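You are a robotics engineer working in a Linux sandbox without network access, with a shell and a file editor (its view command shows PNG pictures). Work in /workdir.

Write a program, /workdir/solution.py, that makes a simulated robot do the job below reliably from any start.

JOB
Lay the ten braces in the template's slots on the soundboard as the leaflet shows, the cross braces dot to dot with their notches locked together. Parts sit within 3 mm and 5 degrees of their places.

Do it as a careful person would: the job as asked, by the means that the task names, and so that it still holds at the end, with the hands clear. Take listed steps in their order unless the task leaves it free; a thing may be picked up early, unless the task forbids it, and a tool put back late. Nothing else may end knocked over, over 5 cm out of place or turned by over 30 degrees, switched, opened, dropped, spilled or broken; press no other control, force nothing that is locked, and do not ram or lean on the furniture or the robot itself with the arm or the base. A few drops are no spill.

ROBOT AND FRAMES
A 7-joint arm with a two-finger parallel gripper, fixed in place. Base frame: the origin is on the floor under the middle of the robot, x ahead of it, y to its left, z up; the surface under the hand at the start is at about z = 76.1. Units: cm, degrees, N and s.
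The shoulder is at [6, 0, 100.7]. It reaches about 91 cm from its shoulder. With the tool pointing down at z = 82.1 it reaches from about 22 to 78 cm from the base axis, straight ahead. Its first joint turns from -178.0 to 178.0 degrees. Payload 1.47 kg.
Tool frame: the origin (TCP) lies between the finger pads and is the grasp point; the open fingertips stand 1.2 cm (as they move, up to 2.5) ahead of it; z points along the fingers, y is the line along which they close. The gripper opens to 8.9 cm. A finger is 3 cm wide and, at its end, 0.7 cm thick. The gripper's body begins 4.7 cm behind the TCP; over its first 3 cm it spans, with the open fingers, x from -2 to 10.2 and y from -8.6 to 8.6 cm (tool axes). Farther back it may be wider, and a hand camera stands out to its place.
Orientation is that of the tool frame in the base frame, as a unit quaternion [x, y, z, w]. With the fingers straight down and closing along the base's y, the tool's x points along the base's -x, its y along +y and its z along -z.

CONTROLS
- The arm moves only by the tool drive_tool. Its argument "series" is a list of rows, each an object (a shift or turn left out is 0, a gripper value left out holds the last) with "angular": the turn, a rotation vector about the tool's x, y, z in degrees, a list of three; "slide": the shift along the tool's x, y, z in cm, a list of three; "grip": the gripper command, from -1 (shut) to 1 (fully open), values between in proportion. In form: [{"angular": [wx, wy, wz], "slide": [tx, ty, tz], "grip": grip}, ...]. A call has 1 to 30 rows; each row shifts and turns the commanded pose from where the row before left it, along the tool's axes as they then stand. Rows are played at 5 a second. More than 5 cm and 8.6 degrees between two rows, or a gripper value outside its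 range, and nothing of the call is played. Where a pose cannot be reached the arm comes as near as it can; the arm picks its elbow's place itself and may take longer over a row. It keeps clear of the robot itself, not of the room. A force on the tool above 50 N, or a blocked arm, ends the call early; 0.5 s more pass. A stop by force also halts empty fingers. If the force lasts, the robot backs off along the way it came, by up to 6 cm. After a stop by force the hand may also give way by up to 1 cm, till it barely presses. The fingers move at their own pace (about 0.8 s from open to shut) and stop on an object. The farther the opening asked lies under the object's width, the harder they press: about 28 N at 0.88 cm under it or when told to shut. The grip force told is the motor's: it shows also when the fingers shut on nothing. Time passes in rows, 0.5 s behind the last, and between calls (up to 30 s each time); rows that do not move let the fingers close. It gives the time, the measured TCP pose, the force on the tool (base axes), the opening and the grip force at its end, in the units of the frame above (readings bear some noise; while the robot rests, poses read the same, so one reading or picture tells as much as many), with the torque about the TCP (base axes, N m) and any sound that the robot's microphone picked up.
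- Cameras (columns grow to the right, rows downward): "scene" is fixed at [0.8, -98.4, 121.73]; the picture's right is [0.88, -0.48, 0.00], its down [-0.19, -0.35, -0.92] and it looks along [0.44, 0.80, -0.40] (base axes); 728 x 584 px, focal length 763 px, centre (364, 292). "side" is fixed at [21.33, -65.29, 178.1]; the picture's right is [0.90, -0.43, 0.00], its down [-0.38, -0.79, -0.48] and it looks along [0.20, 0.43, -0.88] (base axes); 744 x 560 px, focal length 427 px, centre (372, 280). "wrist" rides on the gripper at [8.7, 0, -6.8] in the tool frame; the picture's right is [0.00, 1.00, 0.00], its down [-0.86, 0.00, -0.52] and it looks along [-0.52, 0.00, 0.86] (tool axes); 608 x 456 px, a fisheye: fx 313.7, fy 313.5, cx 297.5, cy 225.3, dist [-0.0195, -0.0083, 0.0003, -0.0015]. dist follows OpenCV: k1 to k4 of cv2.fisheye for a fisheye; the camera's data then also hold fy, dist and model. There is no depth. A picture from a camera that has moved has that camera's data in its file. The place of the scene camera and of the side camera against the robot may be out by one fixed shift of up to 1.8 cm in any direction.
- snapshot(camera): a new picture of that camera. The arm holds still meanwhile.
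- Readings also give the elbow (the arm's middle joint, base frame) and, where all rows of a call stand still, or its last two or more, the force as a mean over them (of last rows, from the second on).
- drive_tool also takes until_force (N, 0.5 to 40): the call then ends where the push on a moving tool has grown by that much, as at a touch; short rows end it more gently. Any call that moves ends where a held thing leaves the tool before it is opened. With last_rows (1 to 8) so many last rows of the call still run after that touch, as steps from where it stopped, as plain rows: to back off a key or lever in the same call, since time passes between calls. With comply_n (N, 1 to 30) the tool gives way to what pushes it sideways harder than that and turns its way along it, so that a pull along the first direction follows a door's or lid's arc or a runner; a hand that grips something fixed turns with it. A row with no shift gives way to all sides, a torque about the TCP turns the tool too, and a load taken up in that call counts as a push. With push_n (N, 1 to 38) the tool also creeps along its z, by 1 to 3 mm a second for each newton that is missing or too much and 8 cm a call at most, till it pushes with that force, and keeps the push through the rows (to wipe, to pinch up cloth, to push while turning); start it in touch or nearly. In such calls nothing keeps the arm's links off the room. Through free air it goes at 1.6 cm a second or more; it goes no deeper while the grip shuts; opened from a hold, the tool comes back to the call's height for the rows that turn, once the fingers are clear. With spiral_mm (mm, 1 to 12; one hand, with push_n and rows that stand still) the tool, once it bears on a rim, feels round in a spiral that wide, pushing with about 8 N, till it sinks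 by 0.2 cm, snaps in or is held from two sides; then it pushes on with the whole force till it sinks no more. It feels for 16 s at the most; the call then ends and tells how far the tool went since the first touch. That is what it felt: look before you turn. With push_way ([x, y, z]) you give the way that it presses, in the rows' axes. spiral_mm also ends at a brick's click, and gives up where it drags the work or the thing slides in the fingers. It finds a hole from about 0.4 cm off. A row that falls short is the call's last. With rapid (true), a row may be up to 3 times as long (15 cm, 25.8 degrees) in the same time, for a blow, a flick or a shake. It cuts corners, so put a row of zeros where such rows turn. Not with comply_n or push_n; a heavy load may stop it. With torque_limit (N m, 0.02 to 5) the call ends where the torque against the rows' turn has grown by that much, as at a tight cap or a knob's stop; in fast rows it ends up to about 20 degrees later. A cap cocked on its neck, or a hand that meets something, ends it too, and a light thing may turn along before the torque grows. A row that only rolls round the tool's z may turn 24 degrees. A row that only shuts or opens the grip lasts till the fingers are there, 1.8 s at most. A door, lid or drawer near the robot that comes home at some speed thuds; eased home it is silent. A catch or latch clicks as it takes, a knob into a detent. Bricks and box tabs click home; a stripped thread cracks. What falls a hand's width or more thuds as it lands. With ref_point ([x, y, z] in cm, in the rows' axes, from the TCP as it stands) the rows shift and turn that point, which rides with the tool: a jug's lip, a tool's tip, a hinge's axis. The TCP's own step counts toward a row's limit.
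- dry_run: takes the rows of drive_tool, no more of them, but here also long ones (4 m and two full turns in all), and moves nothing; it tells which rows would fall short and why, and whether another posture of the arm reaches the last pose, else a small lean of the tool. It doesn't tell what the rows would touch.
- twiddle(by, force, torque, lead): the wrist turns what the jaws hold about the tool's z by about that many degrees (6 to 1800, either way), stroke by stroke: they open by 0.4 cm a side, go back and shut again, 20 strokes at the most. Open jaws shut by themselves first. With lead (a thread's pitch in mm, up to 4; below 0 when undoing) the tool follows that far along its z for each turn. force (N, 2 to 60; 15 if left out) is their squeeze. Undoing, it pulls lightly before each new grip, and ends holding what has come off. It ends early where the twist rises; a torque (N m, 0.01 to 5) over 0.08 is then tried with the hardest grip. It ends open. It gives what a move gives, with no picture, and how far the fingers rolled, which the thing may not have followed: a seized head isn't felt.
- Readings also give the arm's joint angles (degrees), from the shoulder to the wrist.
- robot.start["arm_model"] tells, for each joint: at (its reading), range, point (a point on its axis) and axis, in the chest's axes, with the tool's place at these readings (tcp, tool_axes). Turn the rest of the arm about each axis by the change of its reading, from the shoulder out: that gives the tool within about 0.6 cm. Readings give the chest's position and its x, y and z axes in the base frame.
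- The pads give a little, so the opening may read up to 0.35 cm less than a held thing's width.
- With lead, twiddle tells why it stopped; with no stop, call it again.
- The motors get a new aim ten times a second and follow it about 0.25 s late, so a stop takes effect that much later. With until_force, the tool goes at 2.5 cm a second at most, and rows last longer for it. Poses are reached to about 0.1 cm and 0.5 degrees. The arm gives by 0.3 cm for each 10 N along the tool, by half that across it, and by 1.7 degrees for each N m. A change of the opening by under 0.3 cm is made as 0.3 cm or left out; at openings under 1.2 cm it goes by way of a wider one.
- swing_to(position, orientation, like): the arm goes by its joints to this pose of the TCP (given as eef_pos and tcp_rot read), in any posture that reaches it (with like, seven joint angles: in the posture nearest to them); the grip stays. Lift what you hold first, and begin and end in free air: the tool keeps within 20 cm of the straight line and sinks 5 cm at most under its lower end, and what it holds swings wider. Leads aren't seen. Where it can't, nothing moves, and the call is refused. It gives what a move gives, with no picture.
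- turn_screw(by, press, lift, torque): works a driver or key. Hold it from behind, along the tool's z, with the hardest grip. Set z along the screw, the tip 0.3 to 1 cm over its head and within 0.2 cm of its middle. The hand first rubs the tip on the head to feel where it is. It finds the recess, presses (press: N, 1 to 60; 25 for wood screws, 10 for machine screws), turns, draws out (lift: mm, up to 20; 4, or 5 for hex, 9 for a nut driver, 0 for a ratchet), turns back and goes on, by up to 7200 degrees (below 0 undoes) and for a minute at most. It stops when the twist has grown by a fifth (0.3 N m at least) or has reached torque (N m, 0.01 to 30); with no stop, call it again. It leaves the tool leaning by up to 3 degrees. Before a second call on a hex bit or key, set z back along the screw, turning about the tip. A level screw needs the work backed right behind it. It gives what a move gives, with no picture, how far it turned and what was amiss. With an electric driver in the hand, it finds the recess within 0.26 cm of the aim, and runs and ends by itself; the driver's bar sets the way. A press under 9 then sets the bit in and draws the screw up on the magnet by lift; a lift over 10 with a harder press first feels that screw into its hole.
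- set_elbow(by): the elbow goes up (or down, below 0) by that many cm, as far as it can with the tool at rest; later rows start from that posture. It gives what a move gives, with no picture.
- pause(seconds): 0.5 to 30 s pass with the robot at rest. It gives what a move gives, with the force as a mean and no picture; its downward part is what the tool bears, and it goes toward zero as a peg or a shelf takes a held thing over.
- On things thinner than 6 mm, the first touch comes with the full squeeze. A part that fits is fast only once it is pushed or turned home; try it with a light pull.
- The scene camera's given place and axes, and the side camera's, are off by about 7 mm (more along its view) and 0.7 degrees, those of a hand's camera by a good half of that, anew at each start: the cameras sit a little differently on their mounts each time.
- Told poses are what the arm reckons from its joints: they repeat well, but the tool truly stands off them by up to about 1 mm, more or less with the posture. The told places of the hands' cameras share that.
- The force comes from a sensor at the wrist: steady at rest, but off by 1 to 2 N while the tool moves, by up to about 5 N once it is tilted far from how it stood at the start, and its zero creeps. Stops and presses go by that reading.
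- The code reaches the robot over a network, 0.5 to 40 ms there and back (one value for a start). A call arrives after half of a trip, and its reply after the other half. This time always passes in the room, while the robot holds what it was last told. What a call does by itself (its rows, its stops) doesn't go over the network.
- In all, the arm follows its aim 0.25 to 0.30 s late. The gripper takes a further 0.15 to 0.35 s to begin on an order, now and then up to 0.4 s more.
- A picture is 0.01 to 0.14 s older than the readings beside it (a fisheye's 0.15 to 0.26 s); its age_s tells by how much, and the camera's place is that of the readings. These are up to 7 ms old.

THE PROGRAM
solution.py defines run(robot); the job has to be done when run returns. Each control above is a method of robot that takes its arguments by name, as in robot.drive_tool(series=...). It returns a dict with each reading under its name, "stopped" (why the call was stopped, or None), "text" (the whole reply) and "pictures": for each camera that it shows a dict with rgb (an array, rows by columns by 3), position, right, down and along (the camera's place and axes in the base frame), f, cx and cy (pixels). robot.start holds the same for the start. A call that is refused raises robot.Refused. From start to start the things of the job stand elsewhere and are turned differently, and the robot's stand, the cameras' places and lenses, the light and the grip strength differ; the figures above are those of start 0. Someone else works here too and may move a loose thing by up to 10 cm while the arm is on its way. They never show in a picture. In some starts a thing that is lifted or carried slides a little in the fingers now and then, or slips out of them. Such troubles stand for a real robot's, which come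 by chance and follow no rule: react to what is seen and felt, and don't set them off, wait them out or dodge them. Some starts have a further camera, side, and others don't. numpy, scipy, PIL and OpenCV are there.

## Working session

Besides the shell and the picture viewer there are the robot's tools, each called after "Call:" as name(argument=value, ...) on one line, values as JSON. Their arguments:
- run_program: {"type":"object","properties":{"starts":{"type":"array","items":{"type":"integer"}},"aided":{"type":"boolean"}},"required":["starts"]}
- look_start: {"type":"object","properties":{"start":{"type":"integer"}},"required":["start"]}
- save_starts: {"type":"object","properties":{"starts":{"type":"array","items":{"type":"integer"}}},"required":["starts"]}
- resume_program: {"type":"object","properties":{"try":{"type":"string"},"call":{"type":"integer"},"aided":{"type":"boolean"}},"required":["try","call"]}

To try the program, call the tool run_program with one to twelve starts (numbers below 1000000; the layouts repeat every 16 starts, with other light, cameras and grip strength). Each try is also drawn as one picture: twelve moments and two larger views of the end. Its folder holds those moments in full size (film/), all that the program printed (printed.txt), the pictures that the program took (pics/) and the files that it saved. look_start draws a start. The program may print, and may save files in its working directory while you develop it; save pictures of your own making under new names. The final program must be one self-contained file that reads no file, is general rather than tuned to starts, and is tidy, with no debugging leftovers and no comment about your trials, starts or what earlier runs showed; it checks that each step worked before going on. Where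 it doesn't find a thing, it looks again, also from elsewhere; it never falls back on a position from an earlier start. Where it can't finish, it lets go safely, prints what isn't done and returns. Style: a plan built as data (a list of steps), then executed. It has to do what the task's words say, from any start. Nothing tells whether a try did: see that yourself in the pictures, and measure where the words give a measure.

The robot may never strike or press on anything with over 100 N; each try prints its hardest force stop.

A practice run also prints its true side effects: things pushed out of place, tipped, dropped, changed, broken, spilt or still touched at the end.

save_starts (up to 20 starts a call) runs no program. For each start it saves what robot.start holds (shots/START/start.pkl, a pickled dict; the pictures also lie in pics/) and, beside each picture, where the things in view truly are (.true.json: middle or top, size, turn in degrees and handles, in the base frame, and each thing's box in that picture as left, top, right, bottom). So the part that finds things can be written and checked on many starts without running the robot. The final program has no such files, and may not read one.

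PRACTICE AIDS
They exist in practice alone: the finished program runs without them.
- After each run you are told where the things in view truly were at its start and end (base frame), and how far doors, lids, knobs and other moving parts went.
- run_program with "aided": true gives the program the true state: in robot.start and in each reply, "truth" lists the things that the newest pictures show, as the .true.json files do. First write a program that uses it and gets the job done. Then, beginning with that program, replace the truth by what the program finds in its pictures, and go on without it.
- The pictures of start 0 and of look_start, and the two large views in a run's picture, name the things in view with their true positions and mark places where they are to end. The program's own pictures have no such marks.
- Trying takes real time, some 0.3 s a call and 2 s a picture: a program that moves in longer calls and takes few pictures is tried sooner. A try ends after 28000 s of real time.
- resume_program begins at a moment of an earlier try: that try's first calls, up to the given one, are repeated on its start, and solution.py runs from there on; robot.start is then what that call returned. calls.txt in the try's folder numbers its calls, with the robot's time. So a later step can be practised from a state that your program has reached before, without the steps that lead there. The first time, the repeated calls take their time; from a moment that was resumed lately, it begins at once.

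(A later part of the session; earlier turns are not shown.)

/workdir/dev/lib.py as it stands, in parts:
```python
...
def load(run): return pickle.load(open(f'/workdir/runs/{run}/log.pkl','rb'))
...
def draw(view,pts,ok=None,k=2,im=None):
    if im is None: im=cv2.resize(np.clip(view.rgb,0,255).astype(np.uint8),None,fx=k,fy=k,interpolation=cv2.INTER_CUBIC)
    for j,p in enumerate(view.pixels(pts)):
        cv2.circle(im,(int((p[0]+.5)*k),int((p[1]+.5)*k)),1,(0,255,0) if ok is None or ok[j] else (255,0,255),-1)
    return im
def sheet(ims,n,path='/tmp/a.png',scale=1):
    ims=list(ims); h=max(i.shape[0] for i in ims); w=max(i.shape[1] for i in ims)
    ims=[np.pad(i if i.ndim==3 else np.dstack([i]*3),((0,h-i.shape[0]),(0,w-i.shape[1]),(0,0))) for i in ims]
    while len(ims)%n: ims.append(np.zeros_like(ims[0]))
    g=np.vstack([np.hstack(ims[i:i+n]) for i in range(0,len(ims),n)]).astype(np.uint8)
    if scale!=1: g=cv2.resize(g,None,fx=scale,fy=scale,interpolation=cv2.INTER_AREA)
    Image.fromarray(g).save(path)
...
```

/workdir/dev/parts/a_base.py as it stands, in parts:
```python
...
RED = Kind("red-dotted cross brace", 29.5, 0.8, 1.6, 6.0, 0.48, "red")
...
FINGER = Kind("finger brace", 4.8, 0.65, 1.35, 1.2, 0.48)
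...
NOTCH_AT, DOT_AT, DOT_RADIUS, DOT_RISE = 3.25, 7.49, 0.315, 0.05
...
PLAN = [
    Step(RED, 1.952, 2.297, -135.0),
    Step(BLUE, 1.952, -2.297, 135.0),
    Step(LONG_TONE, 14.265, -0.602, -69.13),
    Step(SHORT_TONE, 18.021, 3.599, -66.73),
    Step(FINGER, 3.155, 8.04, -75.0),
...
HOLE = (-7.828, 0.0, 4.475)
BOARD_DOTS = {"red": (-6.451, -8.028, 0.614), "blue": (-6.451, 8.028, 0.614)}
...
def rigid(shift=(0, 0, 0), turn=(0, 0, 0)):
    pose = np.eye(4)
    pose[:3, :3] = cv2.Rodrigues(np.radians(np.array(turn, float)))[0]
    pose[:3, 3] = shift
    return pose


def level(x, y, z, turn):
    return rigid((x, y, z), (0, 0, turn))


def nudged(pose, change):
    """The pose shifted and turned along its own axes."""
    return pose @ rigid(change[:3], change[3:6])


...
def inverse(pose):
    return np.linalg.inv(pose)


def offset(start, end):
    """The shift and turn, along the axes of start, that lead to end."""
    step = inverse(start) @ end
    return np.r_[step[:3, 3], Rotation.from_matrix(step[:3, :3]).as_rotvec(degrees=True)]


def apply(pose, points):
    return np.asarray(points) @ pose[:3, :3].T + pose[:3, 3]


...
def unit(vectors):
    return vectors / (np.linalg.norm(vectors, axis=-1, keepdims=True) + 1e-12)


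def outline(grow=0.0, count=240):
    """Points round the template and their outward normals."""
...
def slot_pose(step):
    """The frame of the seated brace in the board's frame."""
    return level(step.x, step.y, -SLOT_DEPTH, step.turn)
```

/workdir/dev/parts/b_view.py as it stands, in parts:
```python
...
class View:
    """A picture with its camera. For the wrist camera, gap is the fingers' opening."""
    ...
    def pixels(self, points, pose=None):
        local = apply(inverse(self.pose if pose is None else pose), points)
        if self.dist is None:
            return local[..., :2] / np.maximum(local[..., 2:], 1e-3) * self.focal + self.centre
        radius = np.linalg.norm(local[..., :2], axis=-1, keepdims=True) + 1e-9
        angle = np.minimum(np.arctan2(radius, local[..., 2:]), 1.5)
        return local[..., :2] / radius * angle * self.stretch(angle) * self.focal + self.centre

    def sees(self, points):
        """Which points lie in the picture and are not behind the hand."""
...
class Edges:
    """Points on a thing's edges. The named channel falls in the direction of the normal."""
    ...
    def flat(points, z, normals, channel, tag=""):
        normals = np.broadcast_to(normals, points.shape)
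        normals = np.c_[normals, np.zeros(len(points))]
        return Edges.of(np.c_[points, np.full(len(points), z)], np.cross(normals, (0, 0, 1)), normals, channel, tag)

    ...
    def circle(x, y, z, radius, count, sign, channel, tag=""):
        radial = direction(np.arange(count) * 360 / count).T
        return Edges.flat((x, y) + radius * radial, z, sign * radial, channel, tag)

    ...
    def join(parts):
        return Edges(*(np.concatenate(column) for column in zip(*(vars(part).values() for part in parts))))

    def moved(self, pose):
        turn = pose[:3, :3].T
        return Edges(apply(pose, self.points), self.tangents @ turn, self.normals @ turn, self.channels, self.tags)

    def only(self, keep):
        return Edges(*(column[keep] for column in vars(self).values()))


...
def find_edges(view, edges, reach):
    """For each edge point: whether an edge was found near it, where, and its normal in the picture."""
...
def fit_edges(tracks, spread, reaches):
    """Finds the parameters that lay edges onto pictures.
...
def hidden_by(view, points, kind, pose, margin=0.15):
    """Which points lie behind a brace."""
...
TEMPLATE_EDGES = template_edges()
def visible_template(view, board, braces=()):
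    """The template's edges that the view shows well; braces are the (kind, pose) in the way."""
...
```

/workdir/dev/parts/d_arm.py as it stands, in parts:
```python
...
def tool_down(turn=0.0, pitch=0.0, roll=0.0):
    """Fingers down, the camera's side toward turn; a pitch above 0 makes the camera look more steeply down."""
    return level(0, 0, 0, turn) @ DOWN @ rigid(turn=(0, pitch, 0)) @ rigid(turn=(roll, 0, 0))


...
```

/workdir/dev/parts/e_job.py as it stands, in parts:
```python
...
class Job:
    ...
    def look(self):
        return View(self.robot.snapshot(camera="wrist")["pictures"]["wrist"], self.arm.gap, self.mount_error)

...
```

View /tmp/a.png

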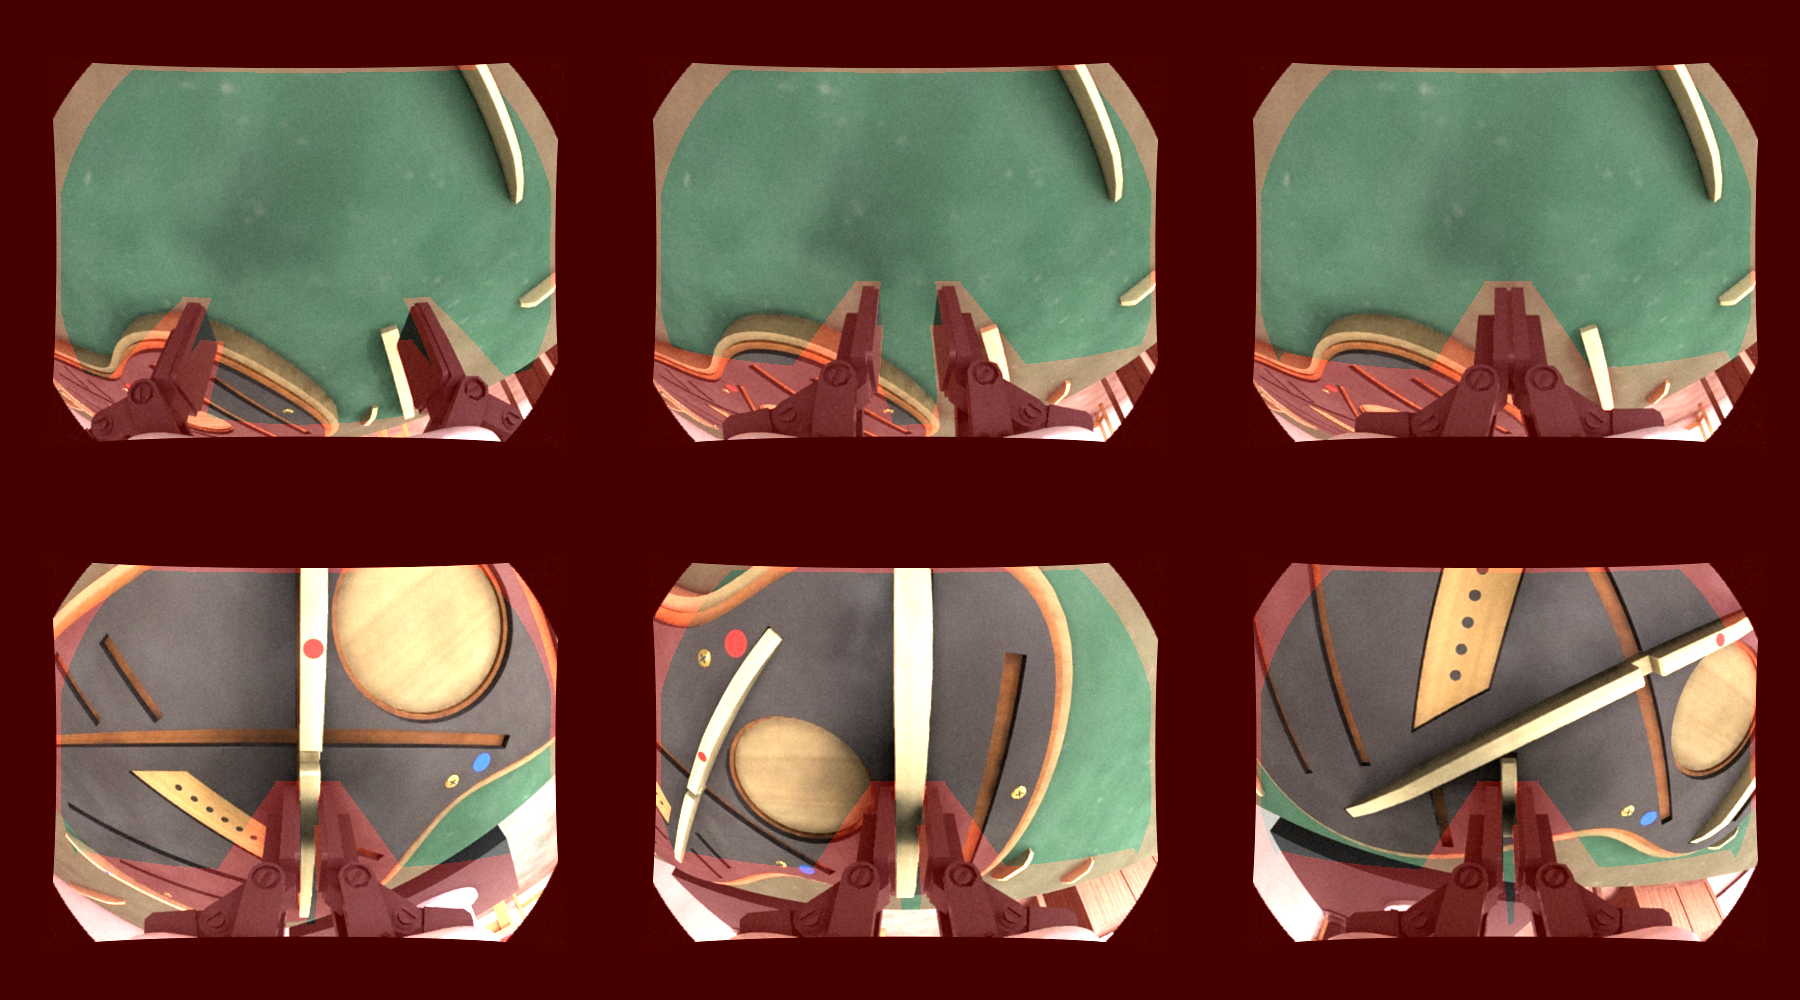

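```bash
cd /workdir; cat >> dev/lib.py <<'E'

def gap_at(L,i):
    while not (isinstance(L[i][2],dict) and 'finger_gap' in L[i][2]): i-=1
    return L[i][2]['finger_gap']
def LV(L,i,me=np.zeros(6)):
    return View(L[i][2]['pictures']['wrist'],gap_at(L,i),np.array(me,float))
def im8(v): return np.clip(v.rgb,0,255).astype(np.uint8)
E
cat > /tmp/t.py <<'E'
exec(open('/workdir/dev/lib.py').read())
L=load('010_start0')
me=[-0.341,-0.202,0.628,0.016,0.027,-0.29]
sheet([im8(LV(L,i,me)) for i in (82,105,249,252)],2)
for i in (82,83,84,85,86): print(L[i][0],L[i][2]['text'][:600] if isinstance(L[i][2],dict) else L[i][2]);print()
E
python3 /tmp/t.py
```

```text
snapshot taken

drive_tool time_s: 115.3
eef_pos: [45.71, 45.68, 78.29]
tcp_rot: [0.888, 0.456, 0.047, -0.024]
ft_force: [-0.1, -0.4, -0.2]
mean force: [-0.14, -0.4, -0.27]
wrist_torque: [0.07, -0.03, 0.01]
finger_gap: 0.63
finger_force: 28.0
joint angles: [46.8, 35.3, 2.3, 101.3, -1.1, 37.4, -4.9]
elbow: [20.38, 15.6, 121.59]
joints allow a turn about the tool's z of: [210.0, -200.0]
chest position: [0.02, 0.01, 100.7]
chest axes: [[1.0, 0.0, 0.0], [0.0, 1.0, 0.0], [0.0, 0.0, 1.0]]

drive_tool time_s: 116.6
eef_pos: [45.67, 45.66, 82.15]
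tcp_rot: [0.888, 0.456, 0.046, -0.025]
ft_force: [-0.3, -0.1, -0.2]
mean force: [-0.37, -0.35, -0.09]
wrist_torque: [0.02, -0.03, 0.0]
finger_gap: 0.63
finger_force: 27.9
joint angles: [46.5, 31.3, 2.6, 100.7, -1.1, 42.1, -4.9]
elbow: [19.41, 14.51, 123.02]
joints allow a turn about the tool's z of: [210.0, -200.0]
chest position: [0.02, 0.01, 100.7]
chest axes: [[1.0, 0.0, 0.0], [0.0, 1.0, 0.0], [0.0, 0.0, 1.0]]

swing_to time_s: 118.2
eef_pos: [47.43, 20.98, 83.42]
tcp_rot: [0.96, 0.274, 0.054, -0.015]
ft_force: [4.3, -4.5, -0.8]
wrist_torque: [0.46, 0.36, 0.05]
finger_gap: 0.0
finger_force: 20.8
joint angles: [31.7, 6.9, -4.9, 134.7, 2.0, 32.0, -6.7]
elbow: [13.72, 4.21, 129.19]
chest position: [0.08, -0.04, 100.69]
chest axes: [[1.0, -0.0003, -0.0011], [0.0003, 1.0, 0.0003], [0.0011, -0.0003, 1.0]]
stopped: the held thing left the tool; the commanded pose is now the measured one

swing_to time_s: 120.7
eef_pos: [35.93, -35.77, 87.0]
tcp_rot: [0.998, -0.059, 0.001, 0.001]
ft_force: [-0.4, 0.0, 0.0]
wrist_torque: [0.02, -0.06, 0.0]
finger_gap: 0.0
finger_force: 21.2
joint angles: [-49.0, 6.6, -1.1, 126.1, 0.2, 47.2, -43.5]
elbow: [11.5, -6.51, 129.19]
chest position: [-0.0, -0.01, 100.7]
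chest axes: [[1.0, -0.0001, 0.0], [0.0001, 1.0, 0.0], [0.0, 0.0, 1.0]]
```

View /tmp/a.png

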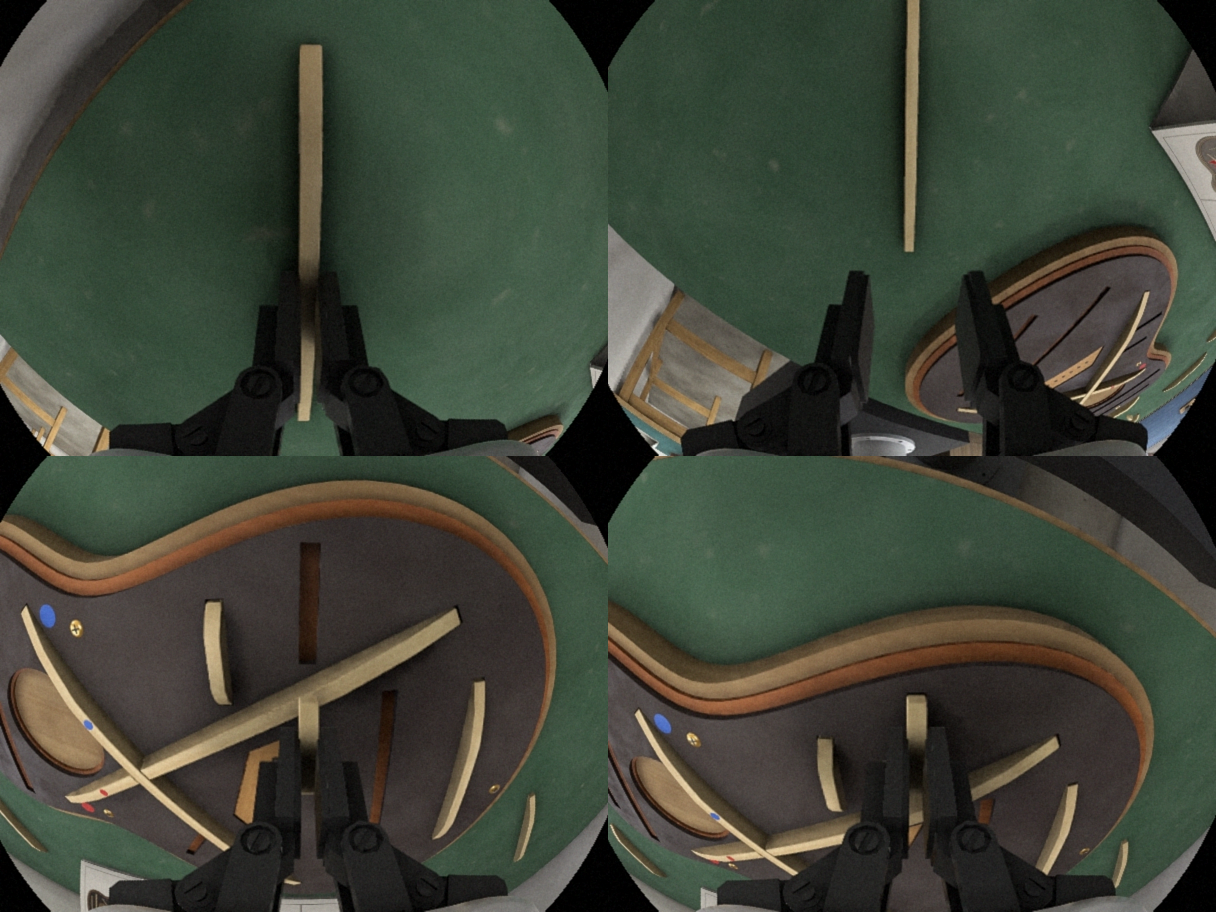

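```bash
cd /workdir; cat > /tmp/t.py <<'E'
exec(open('/workdir/dev/lib.py').read())
L=load('010_start0')
me=[-0.341,-0.202,0.628,0.016,0.027,-0.29]
B=level(41.541,-6.193,76.49,90.02)
ims=[]
for i,d in ((249,[0.073,0.062,-0.101,0.133,0.164,0.235]),(252,[0.056,0.038,-0.066,0.049,0.175,0.224])):
    v=LV(L,i,me); b=nudged(B,d)
    e=TEMPLATE_EDGES
    im=draw(v,apply(b,e.points),k=5)
    ims.append(np.clip(im[300:1750,1200:1900]*1.6,0,255))
sheet(ims,2)
E
python3 /tmp/t.py; grep -E "DOWN|=====|seated" runs/010_start0/trace.txt | cut -c1-200
```

```text
[22|7] ===== red-dotted cross brace 34.1
[41|12] DOWN red-dotted cross brace 0 [ 0.151 -0.001  0.456  0.065 -0.115 -0.038] [-0.5, 0.0, 1.3] [-0.12, -0.18, 0.0]
[45|13] DOWN red-dotted cross brace 1 [-0.009  0.036  0.06   0.176 -0.029  0.088] [-0.4, -0.2, -0.1] [0.01, -0.06, 0.01]
[49|14] seated [-0.015  0.033  0.022 -0.     0.001 -0.136] {dot:1.00 end:1.00 side:1.00}
[49|14] ===== blue-dotted cross brace 72.5
[68|19] DOWN blue-dotted cross brace 0 [-0.046  0.029  0.054  0.015  0.104  0.091] [-0.8, 0.0, 0.6] [0.06, -0.08, -0.05]
[72|20] seated [-0.072  0.04   0.076 -0.    -0.03  -0.01 ] {dot:1.00 end:1.00 side:1.00}
[72|20] ===== long tone bar 101.2
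[184|47] ===== short tone bar 279.7
[203|52] DOWN short tone bar 0 [ 0.059  0.014  0.006  0.005 -0.122  0.121] [-0.5, -0.3, 0.2] [0.04, -0.06, 0.0]
[207|53] seated [ 0.059  0.013  0.011  0.     0.002 -0.134] {end:1.00 side:1.00}
[207|53] ===== finger brace 306.4
[226|58] DOWN finger brace 0 [-0.027  0.011  0.05  -0.046  0.066  0.118] [-0.3, -0.2, 0.2] [0.04, -0.05, 0.0]
[230|59] seated [-0.013  0.008  0.033  0.     0.015 -0.066] {end:1.00 foot:0.00 side:1.00}
[230|59] ===== finger brace 333.1
[253|65] DOWN finger brace 0 [ 0.013  0.003  0.472 -0.194 -0.244 -0.07 ] [-0.6, -0.6, 0.7] [0.1, -0.06, 0.0]
[257|66] DOWN finger brace 1 [-0.035  0.022  0.505  0.049 -0.091 -0.21 ] [-0.3, -0.5, 0.2] [0.08, -0.06, 0.01]
[261|67] DOWN finger brace 2 [ 0.023 -0.003  0.485  0.182  0.065  0.144] [0.1, -0.2, 1.0] [0.03, 0.0, 0.0]
[265|68] DOWN finger brace 3 [ 0.001 -0.031  0.522  0.202  0.163 -0.081] [-0.3, -0.4, 0.1] [0.07, -0.04, 0.0]
[269|69] DOWN finger brace 4 [ 0.021 -0.019  0.494  0.248  0.172 -0.078] [-0.1, -0.1, 0.5] [0.02, 0.0, 0.0]
[273|70] DOWN finger brace 5 [-0.034  0.025  0.479 -0.001  0.018 -0.009] [0.1, -0.4, 1.5] [0.06, -0.04, 0.0]
[302|76] DOWN finger brace 0 [ 0.017  0.04   0.57  -0.098  2.119  0.101] [-0.1, -0.2, 0.6] [0.04, -0.03, 0.01]
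[306|77] DOWN finger brace 1 [-0.093  0.002  0.268 -0.034 -1.852  0.147] [-0.7, -0.2, 0.6] [0.03, -0.05, 0.0]
[310|78] DOWN finger brace 2 [-0.055  0.008  0.3   -0.054 -0.141  0.115] [-0.2, -0.3, -0.1] [0.04, -0.03, -0.01]
[314|79] DOWN finger brace 3 [-0.095  0.022  0.618 -0.048 -0.128 -0.084] [-0.3, 0.4, -0.1] [0.03, -0.04, -0.02]
[318|80] DOWN finger brace 4 [-0.068  0.028  0.275  0.11   0.011 -0.08 ] [-0.2, -0.1, 0.2] [0.0, -0.03, 0.0]
[322|81] DOWN finger brace 5 [-0.089  0.016  0.28  -0.024 -0.115  0.147] [-0.3, 0.0, 0.8] [0.02, -0.01, 0.0]
[351|87] DOWN finger brace 0 [-0.02  -0.003  0.64  -0.179  0.107 -0.273] [-0.2, -0.3, 0.9] [0.05, -0.01, 0.0]
[355|88] DOWN finger brace 1 [ 0.017  0.015  0.6    0.169 -0.004 -0.275] [-0.3, -0.3, 0.7] [0.06, -0.04, 0.0]
[359|89] DOWN finger brace 2 [-0.003  0.029  0.614  0.274 -0.05  -0.285] [-0.2, -0.4, 0.6] [0.06, 0.0, 0.0]
[363|90] DOWN finger brace 3 [-0.011 -0.032  0.608 -0.09  -0.231 -0.043] [-0.1, 0.1, 0.2] [-0.01, -0.01, 0.0]
[367|91] DOWN finger brace 4 [ 0.037  0.02   0.595  0.048 -0.007  0.209] [-0.3, -0.4, 0.6] [0.07, -0.03, -0.01]
[371|92] DOWN finger brace 5 [-0.012  0.017  0.594  0.054  0.094 -0.045] [-0.1, -0.2, 0.8] [0.02, -0.03, 0.0]
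[380|93] ===== finger brace 533.4
[400|98] DOWN finger brace 0 [ 0.064 -0.056  0.302  0.102 -0.214  0.123] [0.0, -0.3, 0.7] [0.05, -0.04, 0.0]
[404|99] DOWN finger brace 1 [ 0.064  0.001  0.323  0.093 -0.141 -0.034] [-0.4, -0.3, 0.2] [0.04, -0.04, 0.0]
[408|100] DOWN finger brace 2 [ 0.096  0.062  0.341  0.133 -0.241 -0.243] [-0.3, -0.2, 0.3] [0.04, -0.07, 0.0]
[412|101] DOWN finger brace 3 [ 0.091 -0.051  0.33   0.084 -0.085 -0.209] [-0.5, -0.1, 0.4] [0.02, -0.06, -0.01]
[416|102] DOWN finger brace 4 [ 0.086  0.057  0.342  0.06  -0.087 -0.019] [-0.5, -0.3, 0.6] [0.04, -0.06, -0.01]
[420|103] DOWN finger brace 5 [ 0.119 -0.002  0.337  0.112 -0.197 -0.231] [-0.5, -0.5, 0.2] [0.08, -0.07, 0.0]
[453|111] DOWN finger brace 2 [ 0.036  0.049  0.376 -0.106  0.066 -0.25 ] [-0.2, -0.2, 0.6] [0.03, -0.06, 0.01]
[457|112] DOWN finger brace 3 [-0.097 -0.032  0.283 -0.105 -0.183 -0.289] [-0.4, 0.0, 0.2] [0.01, -0.06, 0.0]
[461|113] DOWN finger brace 4 [ 0.09   0.04   0.377 -0.085  0.065  0.016] [-0.5, 0.0, 0.5] [0.03, -0.05, 0.0]
[492|120] DOWN finger brace 0 [-0.022  0.064  0.406  0.031 -0.173  0.028] [-0.3, -0.2, 0.2] [0.04, -0.05, 0.0]
[496|121] DOWN finger brace 1 [0.029 0.078 0.451 0.094 0.177 0.043] [-0.4, -0.4, 0.7] [0.07, -0.03, 0.0]
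[500|122] DOWN finger brace 2 [ 0.099  0.037  0.433  0.102 -0.073 -0.221] [-0.5, -0.2, 0.6] [0.04, -0.07, 0.0]
[504|123] DOWN finger brace 3 [ 0.047  0.045  0.406  0.147 -0.26   0.042] [-0.7, -0.2, 0.8] [0.03, -0.07, 0.0]
[508|124] DOWN finger brace 4 [ 0.034  0.044  0.434  0.256 -0.06  -0.227] [-0.2, -0.4, 0.6] [0.07, -0.01, 0.0]
[512|125] DOWN finger brace 5 [ 0.031  0.057  0.435  0.229 -0.048 -0.092] [-0.4, -0.2, 0.2] [0.04, -0.06, 0.0]
[521|126] ===== finger brace 699.1
[541|131] DOWN finger brace 0 [ 0.038  0.042  0.399 -0.017 -0.128 -0.041] [-0.6, -0.2, 0.5] [0.04, -0.08, 0.0]
[545|132] DOWN finger brace 1 [ 0.025 -0.005  0.427  0.108  0.184 -0.026] [-0.7, -0.4, 0.8] [0.07, -0.09, -0.01]
[549|133] DOWN finger brace 2 [ 0.08  -0.028  0.412  0.167  0.155 -0.251] [-0.8, -0.4, 0.6] [0.06, -0.11, 0.0]
[553|134] DOWN finger brace 3 [0.094 0.042 0.385 0.257 0.054 0.225] [-0.4, -0.5, 0.6] [0.09, -0.06, -0.01]
[557|135] DOWN finger brace 4 [ 0.11   0.014  0.401  0.262 -0.091 -0.005] [-0.1, -0.4, 0.5] [0.07, -0.05, 0.0]
[561|136] DOWN finger brace 5 [ 0.103 -0.043  0.399 -0.162 -0.028 -0.031] [-0.4, -0.5, 0.5] [0.07, -0.06, 0.0]
[590|142] DOWN finger brace 0 [ 0.035  0.019  0.644  0.191 -0.164  0.077] [-0.5, -0.5, 0.4] [0.08, -0.08, 0.0]
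[594|143] DOWN finger brace 1 [ 0.091  0.005  0.645  0.195 -0.184  0.044] [-0.6, -0.3, 0.5] [0.05, -0.11, -0.01]
[598|144] DOWN finger brace 2 [ 0.016 -0.006  0.663 -0.16   0.186 -0.207] [-0.4, -0.6, 0.4] [0.09, -0.05, 0.0]
[602|145] DOWN finger brace 3 [ 0.072  0.036  0.667 -0.033  0.103 -0.206] [-0.5, -0.4, 0.6] [0.07, -0.09, 0.0]
[606|146] DOWN finger brace 4 [-0.023  0.011  0.66  -0.062 -0.    -0.075] [-0.5, -0.6, 0.4] [0.11, -0.07, 0.0]
[610|147] DOWN finger brace 5 [-0.001 -0.022  0.659 -0.005 -0.247  0.035] [-0.3, -0.6, 0.5] [0.09, -0.03, -0.01]
[639|153] DOWN finger brace 0 [-0.02   0.065  0.42   0.285 -0.372  0.046] [-0.7, -0.2, 0.6] [0.04, -0.12, -0.01]
[643|154] DOWN finger brace 1 [ 0.048  0.017  0.43   0.181 -0.084 -0.188] [-0.8, -0.5, 0.5] [0.07, -0.11, -0.01]
[647|155] DOWN finger brace 2 [ 0.035  0.078  0.412  0.065 -0.078 -0.063] [-0.4, -0.3, 0.4] [0.05, -0.07, -0.01]
[651|156] DOWN finger brace 3 [ 0.052 -0.009  0.416  0.123 -0.007  0.052] [-0.9, -0.1, 0.7] [0.03, -0.12, 0.0]
[655|157] DOWN finger brace 4 [ 0.01  -0.012  0.421  0.031 -0.19  -0.081] [-0.7, -0.4, 0.7] [0.06, -0.08, -0.01]
[659|158] DOWN finger brace 5 [ 0.024 -0.006  0.456  0.037 -0.22  -0.076] [-0.9, -0.3, 0.9] [0.04, -0.17, -0.01]
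[668|159] ===== wide transverse brace 866.4
[688|164] DOWN wide transverse brace 0 [ 0.032  0.004 -0.003  0.007 -0.049 -0.09 ] [-0.9, -0.2, 0.9] [0.05, -0.1, -0.02]
[692|165] seated [ -0.037  -0.027   0.059  -0.049   0.001 179.918] {end:1.00 side:1.00}
[692|165] ===== narrow transverse brace 894.8
[711|170] DOWN narrow transverse brace 0 [ 0.011 -0.032  0.158 -0.217  0.14  -0.125] [-1.2, -0.3, 1.2] [0.08, -0.16, -0.01]
[715|171] seated [   0.095   -0.165    0.116    0.014    0.001 -179.978] {end:1.00 side:1.00}
```

View /tmp/a.png

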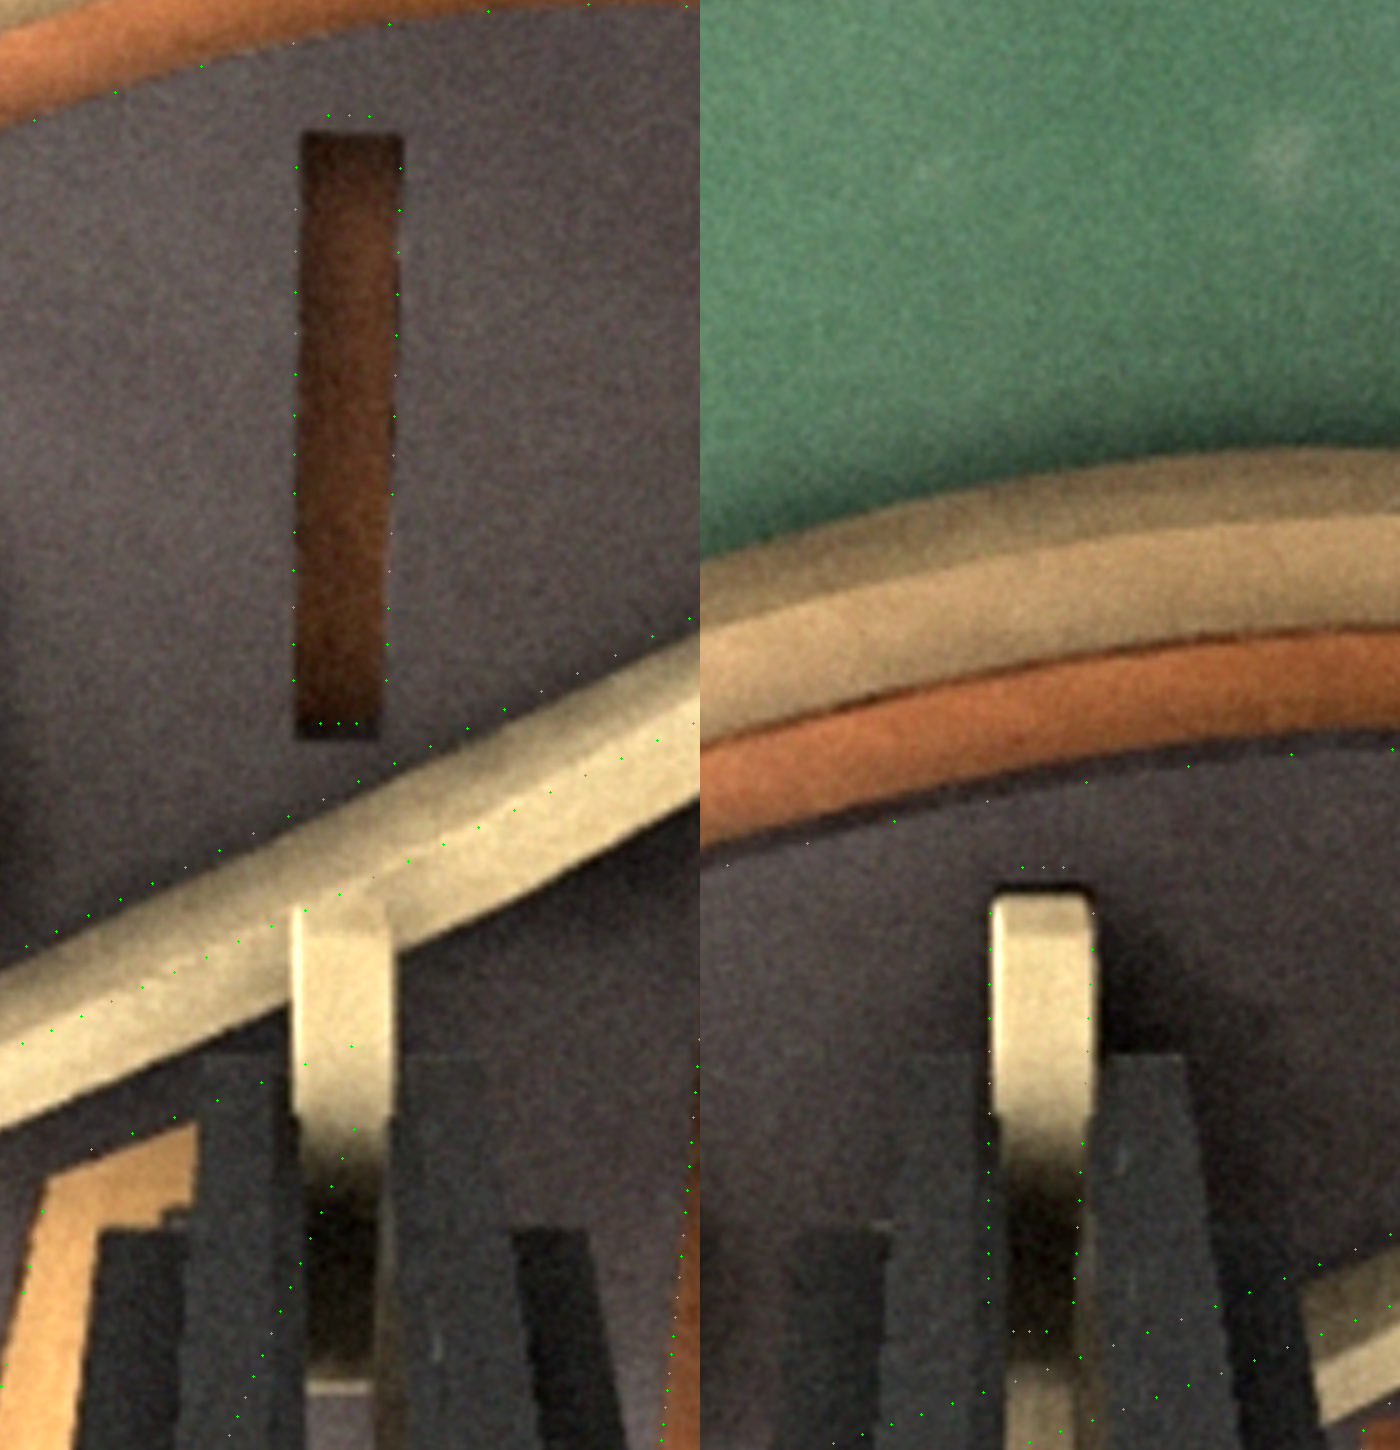

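```bash
cd /workdir; cat > /tmp/t.py <<'E'
exec(open('/workdir/dev/lib.py').read())
L=load('010_start0')
me=[-0.341,-0.202,0.628,0.016,0.027,-0.29]
B=level(41.541,-6.193,76.49,90.02)
seated_at={0:45,1:68,3:203,4:226,8:688,9:711}
from collections import defaultdict
res=defaultdict(list)
for i,(n,k,r) in enumerate(L):
    if n!='snapshot': continue
    v=LV(L,i,me)
    br=[(PLAN[j].kind,B@slot_pose(PLAN[j])) for j,t in seated_at.items() if i>t]
    if v.gap<1.3 and v.gap>0.3:
        kind=FINGER if 207<i<668 else RED
        br.append((kind,v.tool@inverse(tool_down()@rigid((0,0,0)))@rigid((0,0,-3.12))))
    e=visible_template(v,B,br)
    if len(e.points)<150: continue
    val,miss=fit_edges([(v,e,lambda p:nudged(B,p))],[.3]*3+[.4]*3,(6,4,2,1.5))
    if np.mean(miss<1)<0.8: continue
    b=nudged(B,val)
    em=e.moved(b)
    found,at,across=find_edges(v,em,6)
    p0=v.pixels(em.points); p1=v.pixels(em.points+0.01*em.normals)
    sc=np.sum((p1-p0)*across,1)/0.01
    d=np.sum((at-p0)*across,1)/sc
    for j,s in enumerate(PLAN):
        if j in seated_at and i>seated_at[j]-8: continue
        P=level(s.x,s.y,0,s.turn); loc=apply(inverse(P),e.points); nl=e.normals@P[:3,:3]
        ins=(np.abs(loc[:,0])<s.kind.length/2+.2)&(np.abs(loc[:,1])<s.kind.width/2+.1)&found&(sc>9)
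        for sg in (1,-1):
            m=ins&(nl[:,0]*sg<-0.9)
            if m.sum()>=2: res[j,'end',sg].append((np.median(-sg*d[m]),np.median(sc[m]),i))
            for h in (1,-1):
                m=ins&(nl[:,1]*sg<-0.9)&(loc[:,0]*h>0)
                if m.sum()>=3: res[j,'side%+d'%h,sg].append((np.median(-sg*d[m]),np.median(sc[m]),i))
for k in sorted(res):
    a=np.array(res[k]); 
    print(k,len(a),'med %.3f'%np.median(a[:,0]),'mad %.3f'%np.median(np.abs(a[:,0]-np.median(a[:,0]))),'close: %.3f (%d)'%(np.median(a[a[:,1]>17,0]) if (a[:,1]>17).any() else 9,(a[:,1]>17).sum()))
E
python3 /tmp/t.py
```

```text
(0, 'end', -1) 1 med -0.003 mad 0.000 close: 9.000 (0)
(0, 'end', 1) 2 med 0.014 mad 0.001 close: 9.000 (0)
(0, 'side+1', -1) 5 med -0.002 mad 0.009 close: 0.000 (1)
(0, 'side+1', 1) 5 med 0.007 mad 0.003 close: 0.009 (1)
(0, 'side-1', -1) 4 med -0.016 mad 0.015 close: 0.008 (1)
(0, 'side-1', 1) 4 med 0.007 mad 0.005 close: 9.000 (0)
(1, 'end', -1) 2 med 0.023 mad 0.019 close: 9.000 (0)
(1, 'end', 1) 5 med 0.016 mad 0.005 close: 9.000 (0)
(1, 'side+1', -1) 8 med -0.008 mad 0.003 close: -0.006 (4)
(1, 'side+1', 1) 8 med -0.002 mad 0.004 close: -0.002 (4)
(1, 'side-1', -1) 8 med -0.001 mad 0.006 close: 0.002 (3)
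(1, 'side-1', 1) 8 med -0.002 mad 0.002 close: -0.003 (4)
(2, 'end', -1) 19 med 0.039 mad 0.020 close: 0.057 (7)
(2, 'end', 1) 14 med -0.100 mad 0.019 close: -0.109 (3)
(2, 'side+1', -1) 19 med 0.008 mad 0.004 close: 0.005 (2)
(2, 'side+1', 1) 20 med -0.006 mad 0.007 close: -0.011 (2)
(2, 'side-1', -1) 21 med 0.011 mad 0.006 close: 0.002 (6)
(2, 'side-1', 1) 22 med -0.009 mad 0.007 close: -0.013 (6)
(3, 'end', -1) 5 med 0.012 mad 0.017 close: 9.000 (0)
(3, 'end', 1) 9 med -0.107 mad 0.011 close: 9.000 (0)
(3, 'side+1', -1) 11 med 0.004 mad 0.006 close: 9.000 (0)
(3, 'side+1', 1) 10 med -0.019 mad 0.008 close: 9.000 (0)
(3, 'side-1', -1) 11 med -0.004 mad 0.005 close: 9.000 (0)
(3, 'side-1', 1) 11 med -0.026 mad 0.007 close: 9.000 (0)
(4, 'end', -1) 13 med 0.040 mad 0.018 close: 0.049 (5)
(4, 'end', 1) 11 med 0.021 mad 0.027 close: 0.019 (3)
(4, 'side+1', -1) 12 med 0.019 mad 0.017 close: -0.006 (6)
(4, 'side+1', 1) 10 med -0.006 mad 0.007 close: -0.005 (4)
(4, 'side-1', -1) 12 med 0.021 mad 0.017 close: -0.010 (6)
(4, 'side-1', 1) 12 med 0.000 mad 0.018 close: 0.020 (5)
(5, 'end', -1) 13 med 0.043 mad 0.040 close: 0.085 (8)
(5, 'end', 1) 12 med 0.024 mad 0.032 close: 0.158 (5)
(5, 'side+1', -1) 12 med 0.004 mad 0.007 close: 0.004 (7)
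(5, 'side+1', 1) 11 med -0.022 mad 0.009 close: -0.024 (6)
(5, 'side-1', -1) 12 med 0.010 mad 0.013 close: 0.014 (7)
(5, 'side-1', 1) 13 med -0.005 mad 0.014 close: 0.001 (7)
(6, 'end', -1) 17 med 0.034 mad 0.036 close: 0.044 (10)
(6, 'end', 1) 18 med 0.033 mad 0.021 close: 0.040 (10)
(6, 'side+1', -1) 18 med 0.004 mad 0.005 close: 0.004 (10)
(6, 'side+1', 1) 21 med -0.008 mad 0.007 close: -0.009 (10)
(6, 'side-1', -1) 17 med -0.002 mad 0.011 close: 0.000 (10)
(6, 'side-1', 1) 20 med -0.005 mad 0.007 close: -0.008 (10)
(7, 'end', -1) 15 med 0.100 mad 0.044 close: 0.080 (6)
(7, 'end', 1) 15 med 0.050 mad 0.024 close: 0.056 (9)
(7, 'side+1', -1) 19 med 0.003 mad 0.006 close: 0.002 (6)
(7, 'side+1', 1) 19 med -0.000 mad 0.008 close: -0.000 (7)
(7, 'side-1', -1) 18 med 0.000 mad 0.008 close: 0.004 (6)
(7, 'side-1', 1) 18 med 0.004 mad 0.005 close: 0.004 (7)
(8, 'end', -1) 7 med 0.132 mad 0.089 close: 9.000 (0)
(8, 'end', 1) 10 med -0.002 mad 0.016 close: -0.013 (1)
(8, 'side+1', -1) 8 med -0.018 mad 0.050 close: -0.037 (1)
(8, 'side+1', 1) 5 med 0.011 mad 0.020 close: 9.000 (0)
(8, 'side-1', -1) 11 med -0.004 mad 0.037 close: 9.000 (0)
(8, 'side-1', 1) 10 med -0.003 mad 0.010 close: 9.000 (0)
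(9, 'end', -1) 4 med 0.012 mad 0.014 close: 0.031 (1)
(9, 'end', 1) 3 med -0.018 mad 0.004 close: 9.000 (0)
(9, 'side+1', -1) 4 med -0.022 mad 0.033 close: 9.000 (0)
(9, 'side+1', 1) 3 med 0.002 mad 0.005 close: 9.000 (0)
(9, 'side-1', -1) 7 med 0.043 mad 0.035 close: 0.008 (1)
(9, 'side-1', 1) 7 med -0.020 mad 0.003 close: -0.017 (1)
```

```bash
cd /workdir; cat > dev/ba3.py <<'E'
exec(open('/workdir/dev/lib.py').read())
import scipy.linalg
me0=np.array([-0.341,-0.202,0.628,0.016,0.027,-0.29])
B=level(41.541,-6.193,76.49,90.02)
L=load('010_start0')
seated_at={0:41,1:68,3:203,4:226,8:688,9:711}
views=[]
for i,(n,k,r) in enumerate(L):
    if n!='snapshot': continue
    v=LV(L,i,me0)
    br=[(PLAN[j].kind,B@slot_pose(PLAN[j])) for j,t in seated_at.items() if i>t]
    if v.gap<1.3 and v.gap>0.3:
        br.append((FINGER if 207<i<668 else RED,v.tool@inverse(tool_down())@rigid((0,0,-3.12))))
    views.append((v,br,i))
for run in ('005_start0','006_start0','008_start0'):
    for tag,snap,last in load(run):
        if isinstance(snap,dict) and 'pictures' in snap and 'wrist' in snap['pictures'] and last['finger_gap']>5 and run!='008_start0':
            views.append((View(snap['pictures']['wrist'],last['finger_gap'],me0),[],(run,tag)))
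knots=OUTLINE(np.linspace(0,np.pi,37))
m0=np.r_[np.ravel([[s.x,s.y,s.turn,s.kind.length+.22,s.kind.width+.12] for s in PLAN]),knots,HOLE,BOARD_DOTS['red'],BOARD_DOTS['blue']]
counts=[int((s.kind.length+.22)/.35) for s in PLAN]
def model(m):
    global OUTLINE
    parts=[]
    for j,s in enumerate(PLAN):
        x,y,t,length,width=m[5*j:5*j+5]
        a0=np.linspace(0.4-(s.kind.length+.22)/2,(s.kind.length+.22)/2-.4,counts[j])
        if s.kind.dot: a0=a0[np.abs(a0-NOTCH_AT)>.9]
        pose=level(x,y,0,t); across=np.linspace(-.2,.2,5)
        for side in (1,-1):
            parts+=[Edges.flat(np.c_[a0,np.full(len(a0),side*width/2)],0,(0,-side),'top','w').moved(pose),Edges.flat(np.c_[np.full(5,side*length/2),across],0,(-side,0),'top','e').moved(pose)]
    OUTLINE=CubicSpline(np.linspace(0,np.pi,37),m[50:87],bc_type='clamped')
    p,n=outline(count=300); parts.append(Edges.flat(p,0,n,'top','o'))
    parts.append(Edges.circle(*m[87:89],0,m[89],70,-1,'top','o'))
    parts.append(Edges.circle(*m[90:92],DOT_RISE,m[92],14,1,'red','d')); parts.append(Edges.circle(*m[93:95],DOT_RISE,m[95],14,1,'blue','d'))
    return Edges.join(parts)
def vis(v,E,br):
    p=apply(B,E.points); look=unit(v.pose[:3,3]-p)
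    keep=v.sees(p)&(look[:,2]>.5)&((E.tags!='o')|(np.sum(look*(E.normals@B[:3,:3].T),1)<0.05))
    for k,P in br: keep&=~hidden_by(v,p,k,P,.3)
    return keep
E0=model(m0)
views=[(v,vis(v,E0,br),i) for v,br,i in views]
views=[x for x in views if x[1].sum()>120]
# thin out near-duplicates
keep=[]
for x in views:
    if all(np.abs(offset(x[0].told,y[0].told)).max()>1 for y in keep): keep.append(x)
views=keep; print(len(views),'views')
nm=len(m0); G=6+6+5  # mount, board, intrinsics(f,cx,cy,k1), bias
x=np.zeros(nm+G+6*len(views))
prior=np.r_[np.full(nm,.3),[.5]*6,[.3,.3,.3,.2,.2,.5],[.002,1,1,.003,.5],([.035]*3+[.07]*3)*len(views)]
prior[[2+5*j for j in range(10)]]=1
prior[87+1]=0.001; prior[87]=0.001; prior[2]=0.001
base=[(v.focal.copy(),v.centre.copy(),np.array(v.dist,float)) for v,_,_ in views]
def setv(j,g,s):
    v=views[j][0]; f,c,d=base[j]
    v.pose=nudged(nudged(v.told,me0+g[:6]),s); v.focal=f*(1+g[12]); v.centre=c+g[13:15]; v.dist=d+[g[15],0,0,0]
    return v,nudged(B,g[6:12])
for reach in (5,4,3,2,2,2):
    m=m0+x[:nm]; E=model(m)
    dE=np.array([(model(m+1e-4*row).points-E.points)/1e-4 for row in np.eye(nm)])
    H=np.diag(prior**-2.); b=x/prior**2; allr=[]
    for j,(v,k,i) in enumerate(views):
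        g=x[nm:nm+G]; s=x[nm+G+6*j:nm+G+6*j+6]
        v,bb=setv(j,g,s); e=E.only(k)
        found,at,across=find_edges(v,e.moved(bb),reach)
        def res(g,s,d=0):
            v,bb=setv(j,g,s); return np.sum((v.pixels(apply(bb,e.points+d))-at)*across,1)+g[16]*(e.channels=='top')
        r=res(g,s)
        Jp=np.array([(res(g,s,1e-4*row)-r)/1e-4 for row in np.eye(3)]).T
        J=np.c_[np.einsum('pk,mpk->pm',Jp,dE[:,k]),np.array([(res(g+1e-5*row,s)-r)/1e-5 for row in np.eye(G)]).T,np.array([(res(g,s+1e-4*row)-r)/1e-4 for row in np.eye(6)]).T]
        w=found/(max(.4,reach/4)**2+r**2)*.3
        idx=np.r_[np.arange(nm+G),nm+G+6*j+np.arange(6)]
        H[np.ix_(idx,idx)]+=J.T@(J*w[:,None]); b[idx]+=J.T@(w*r); allr.append(r[found])
    x-=np.linalg.solve(H,b)
    print(reach,np.median(np.abs(np.concatenate(allr))))
sd=np.sqrt(np.diag(np.linalg.inv(H)))
m=m0+x[:nm]
print(m[:50].reshape(10,5)); print(x[:50].reshape(10,5)); print(sd[:50].reshape(10,5).max(0))
print(np.round(m[50:87],2).tolist()); print(x[50:87]); print(m[87:]); print(x[nm:nm+G]*1); print(x[nm+12]*1000,x[nm+15]*1000)
print(x[nm+G:].reshape(-1,6).std(0))
pickle.dump(m,open('/workdir/dev/ba3.pkl','wb'))
E
time python3 dev/ba3.py
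```

```text
77 views
5 0.4162970609431922
4 0.265951207238321
3 0.25259411094511386
2 0.24200313351119793
2 0.23362647768958764
2 0.23112630373534732
[[   1.958    2.316 -135.      29.734    0.899]
 [   1.951   -2.287  135.005   29.732    0.893]
 [  14.284   -0.591  -69.092   19.258    0.726]
 [  18.041    3.619  -66.678   14.585    0.718]
 [   3.161    8.049  -75.072    4.98     0.726]
 [   6.214   11.091  -75.123    4.982    0.718]
 [   3.157   -8.023   74.934    4.987    0.735]
 [   6.2    -11.064   74.958    4.993    0.744]
 [ -14.08     0.013   89.987   20.622    1.28 ]
 [ -18.286    0.017   90.032   14.604    0.972]]
[[ 0.006  0.019 -0.     0.014 -0.021]
 [-0.001  0.01   0.005  0.012 -0.027]
 [ 0.019  0.011  0.038 -0.062 -0.044]
 [ 0.02   0.02   0.052 -0.035 -0.052]
 [ 0.006  0.009 -0.072 -0.04  -0.044]
 [ 0.014  0.011 -0.123 -0.038 -0.052]
 [ 0.002  0.017 -0.066 -0.033 -0.035]
 [ 0.     0.016 -0.042 -0.027 -0.026]
 [-0.025  0.013 -0.013  0.002 -0.04 ]
 [-0.021  0.017  0.032 -0.016 -0.048]]
[0.01  0.007 0.115 0.017 0.006]
[23.46, 23.49, 23.55, 23.58, 23.53, 23.38, 23.12, 22.74, 22.17, 21.38, 20.41, 19.24, 17.9, 16.45, 14.97, 13.57, 12.4, 11.51, 10.82, 10.35, 10.06, 9.92, 9.97, 10.21, 10.77, 11.76, 13.45, 15.76, 17.96, 19.6, 20.73, 21.29, 21.4, 21.29, 21.16, 21.09, 21.06]
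[0.057 0.046 0.068 0.048 0.044 0.055 0.044 0.051 0.045 0.071 0.071 0.084 0.1   0.09  0.109 0.089 0.079 0.066 0.052 0.052 0.059 0.044 0.007 0.024 0.026 0.029 0.031 0.03  0.038 0.081 0.095 0.072 0.078
 0.083 0.102 0.115 0.034]
[-7.828  0.     4.488 -6.459 -8.022  0.615 -6.463  8.046  0.616]
[-0.018  0.021  0.044  0.037  0.074  0.005  0.007 -0.012  0.006  0.033  0.028 -0.014 -0.003  0.332  0.05  -0.001 -0.207]
-2.869269560000685 -0.6079551050642339
[0.014 0.017 0.029 0.045 0.043 0.028]
real	0m8.606s
user	0m12.217s
sys	0m1.154s
```

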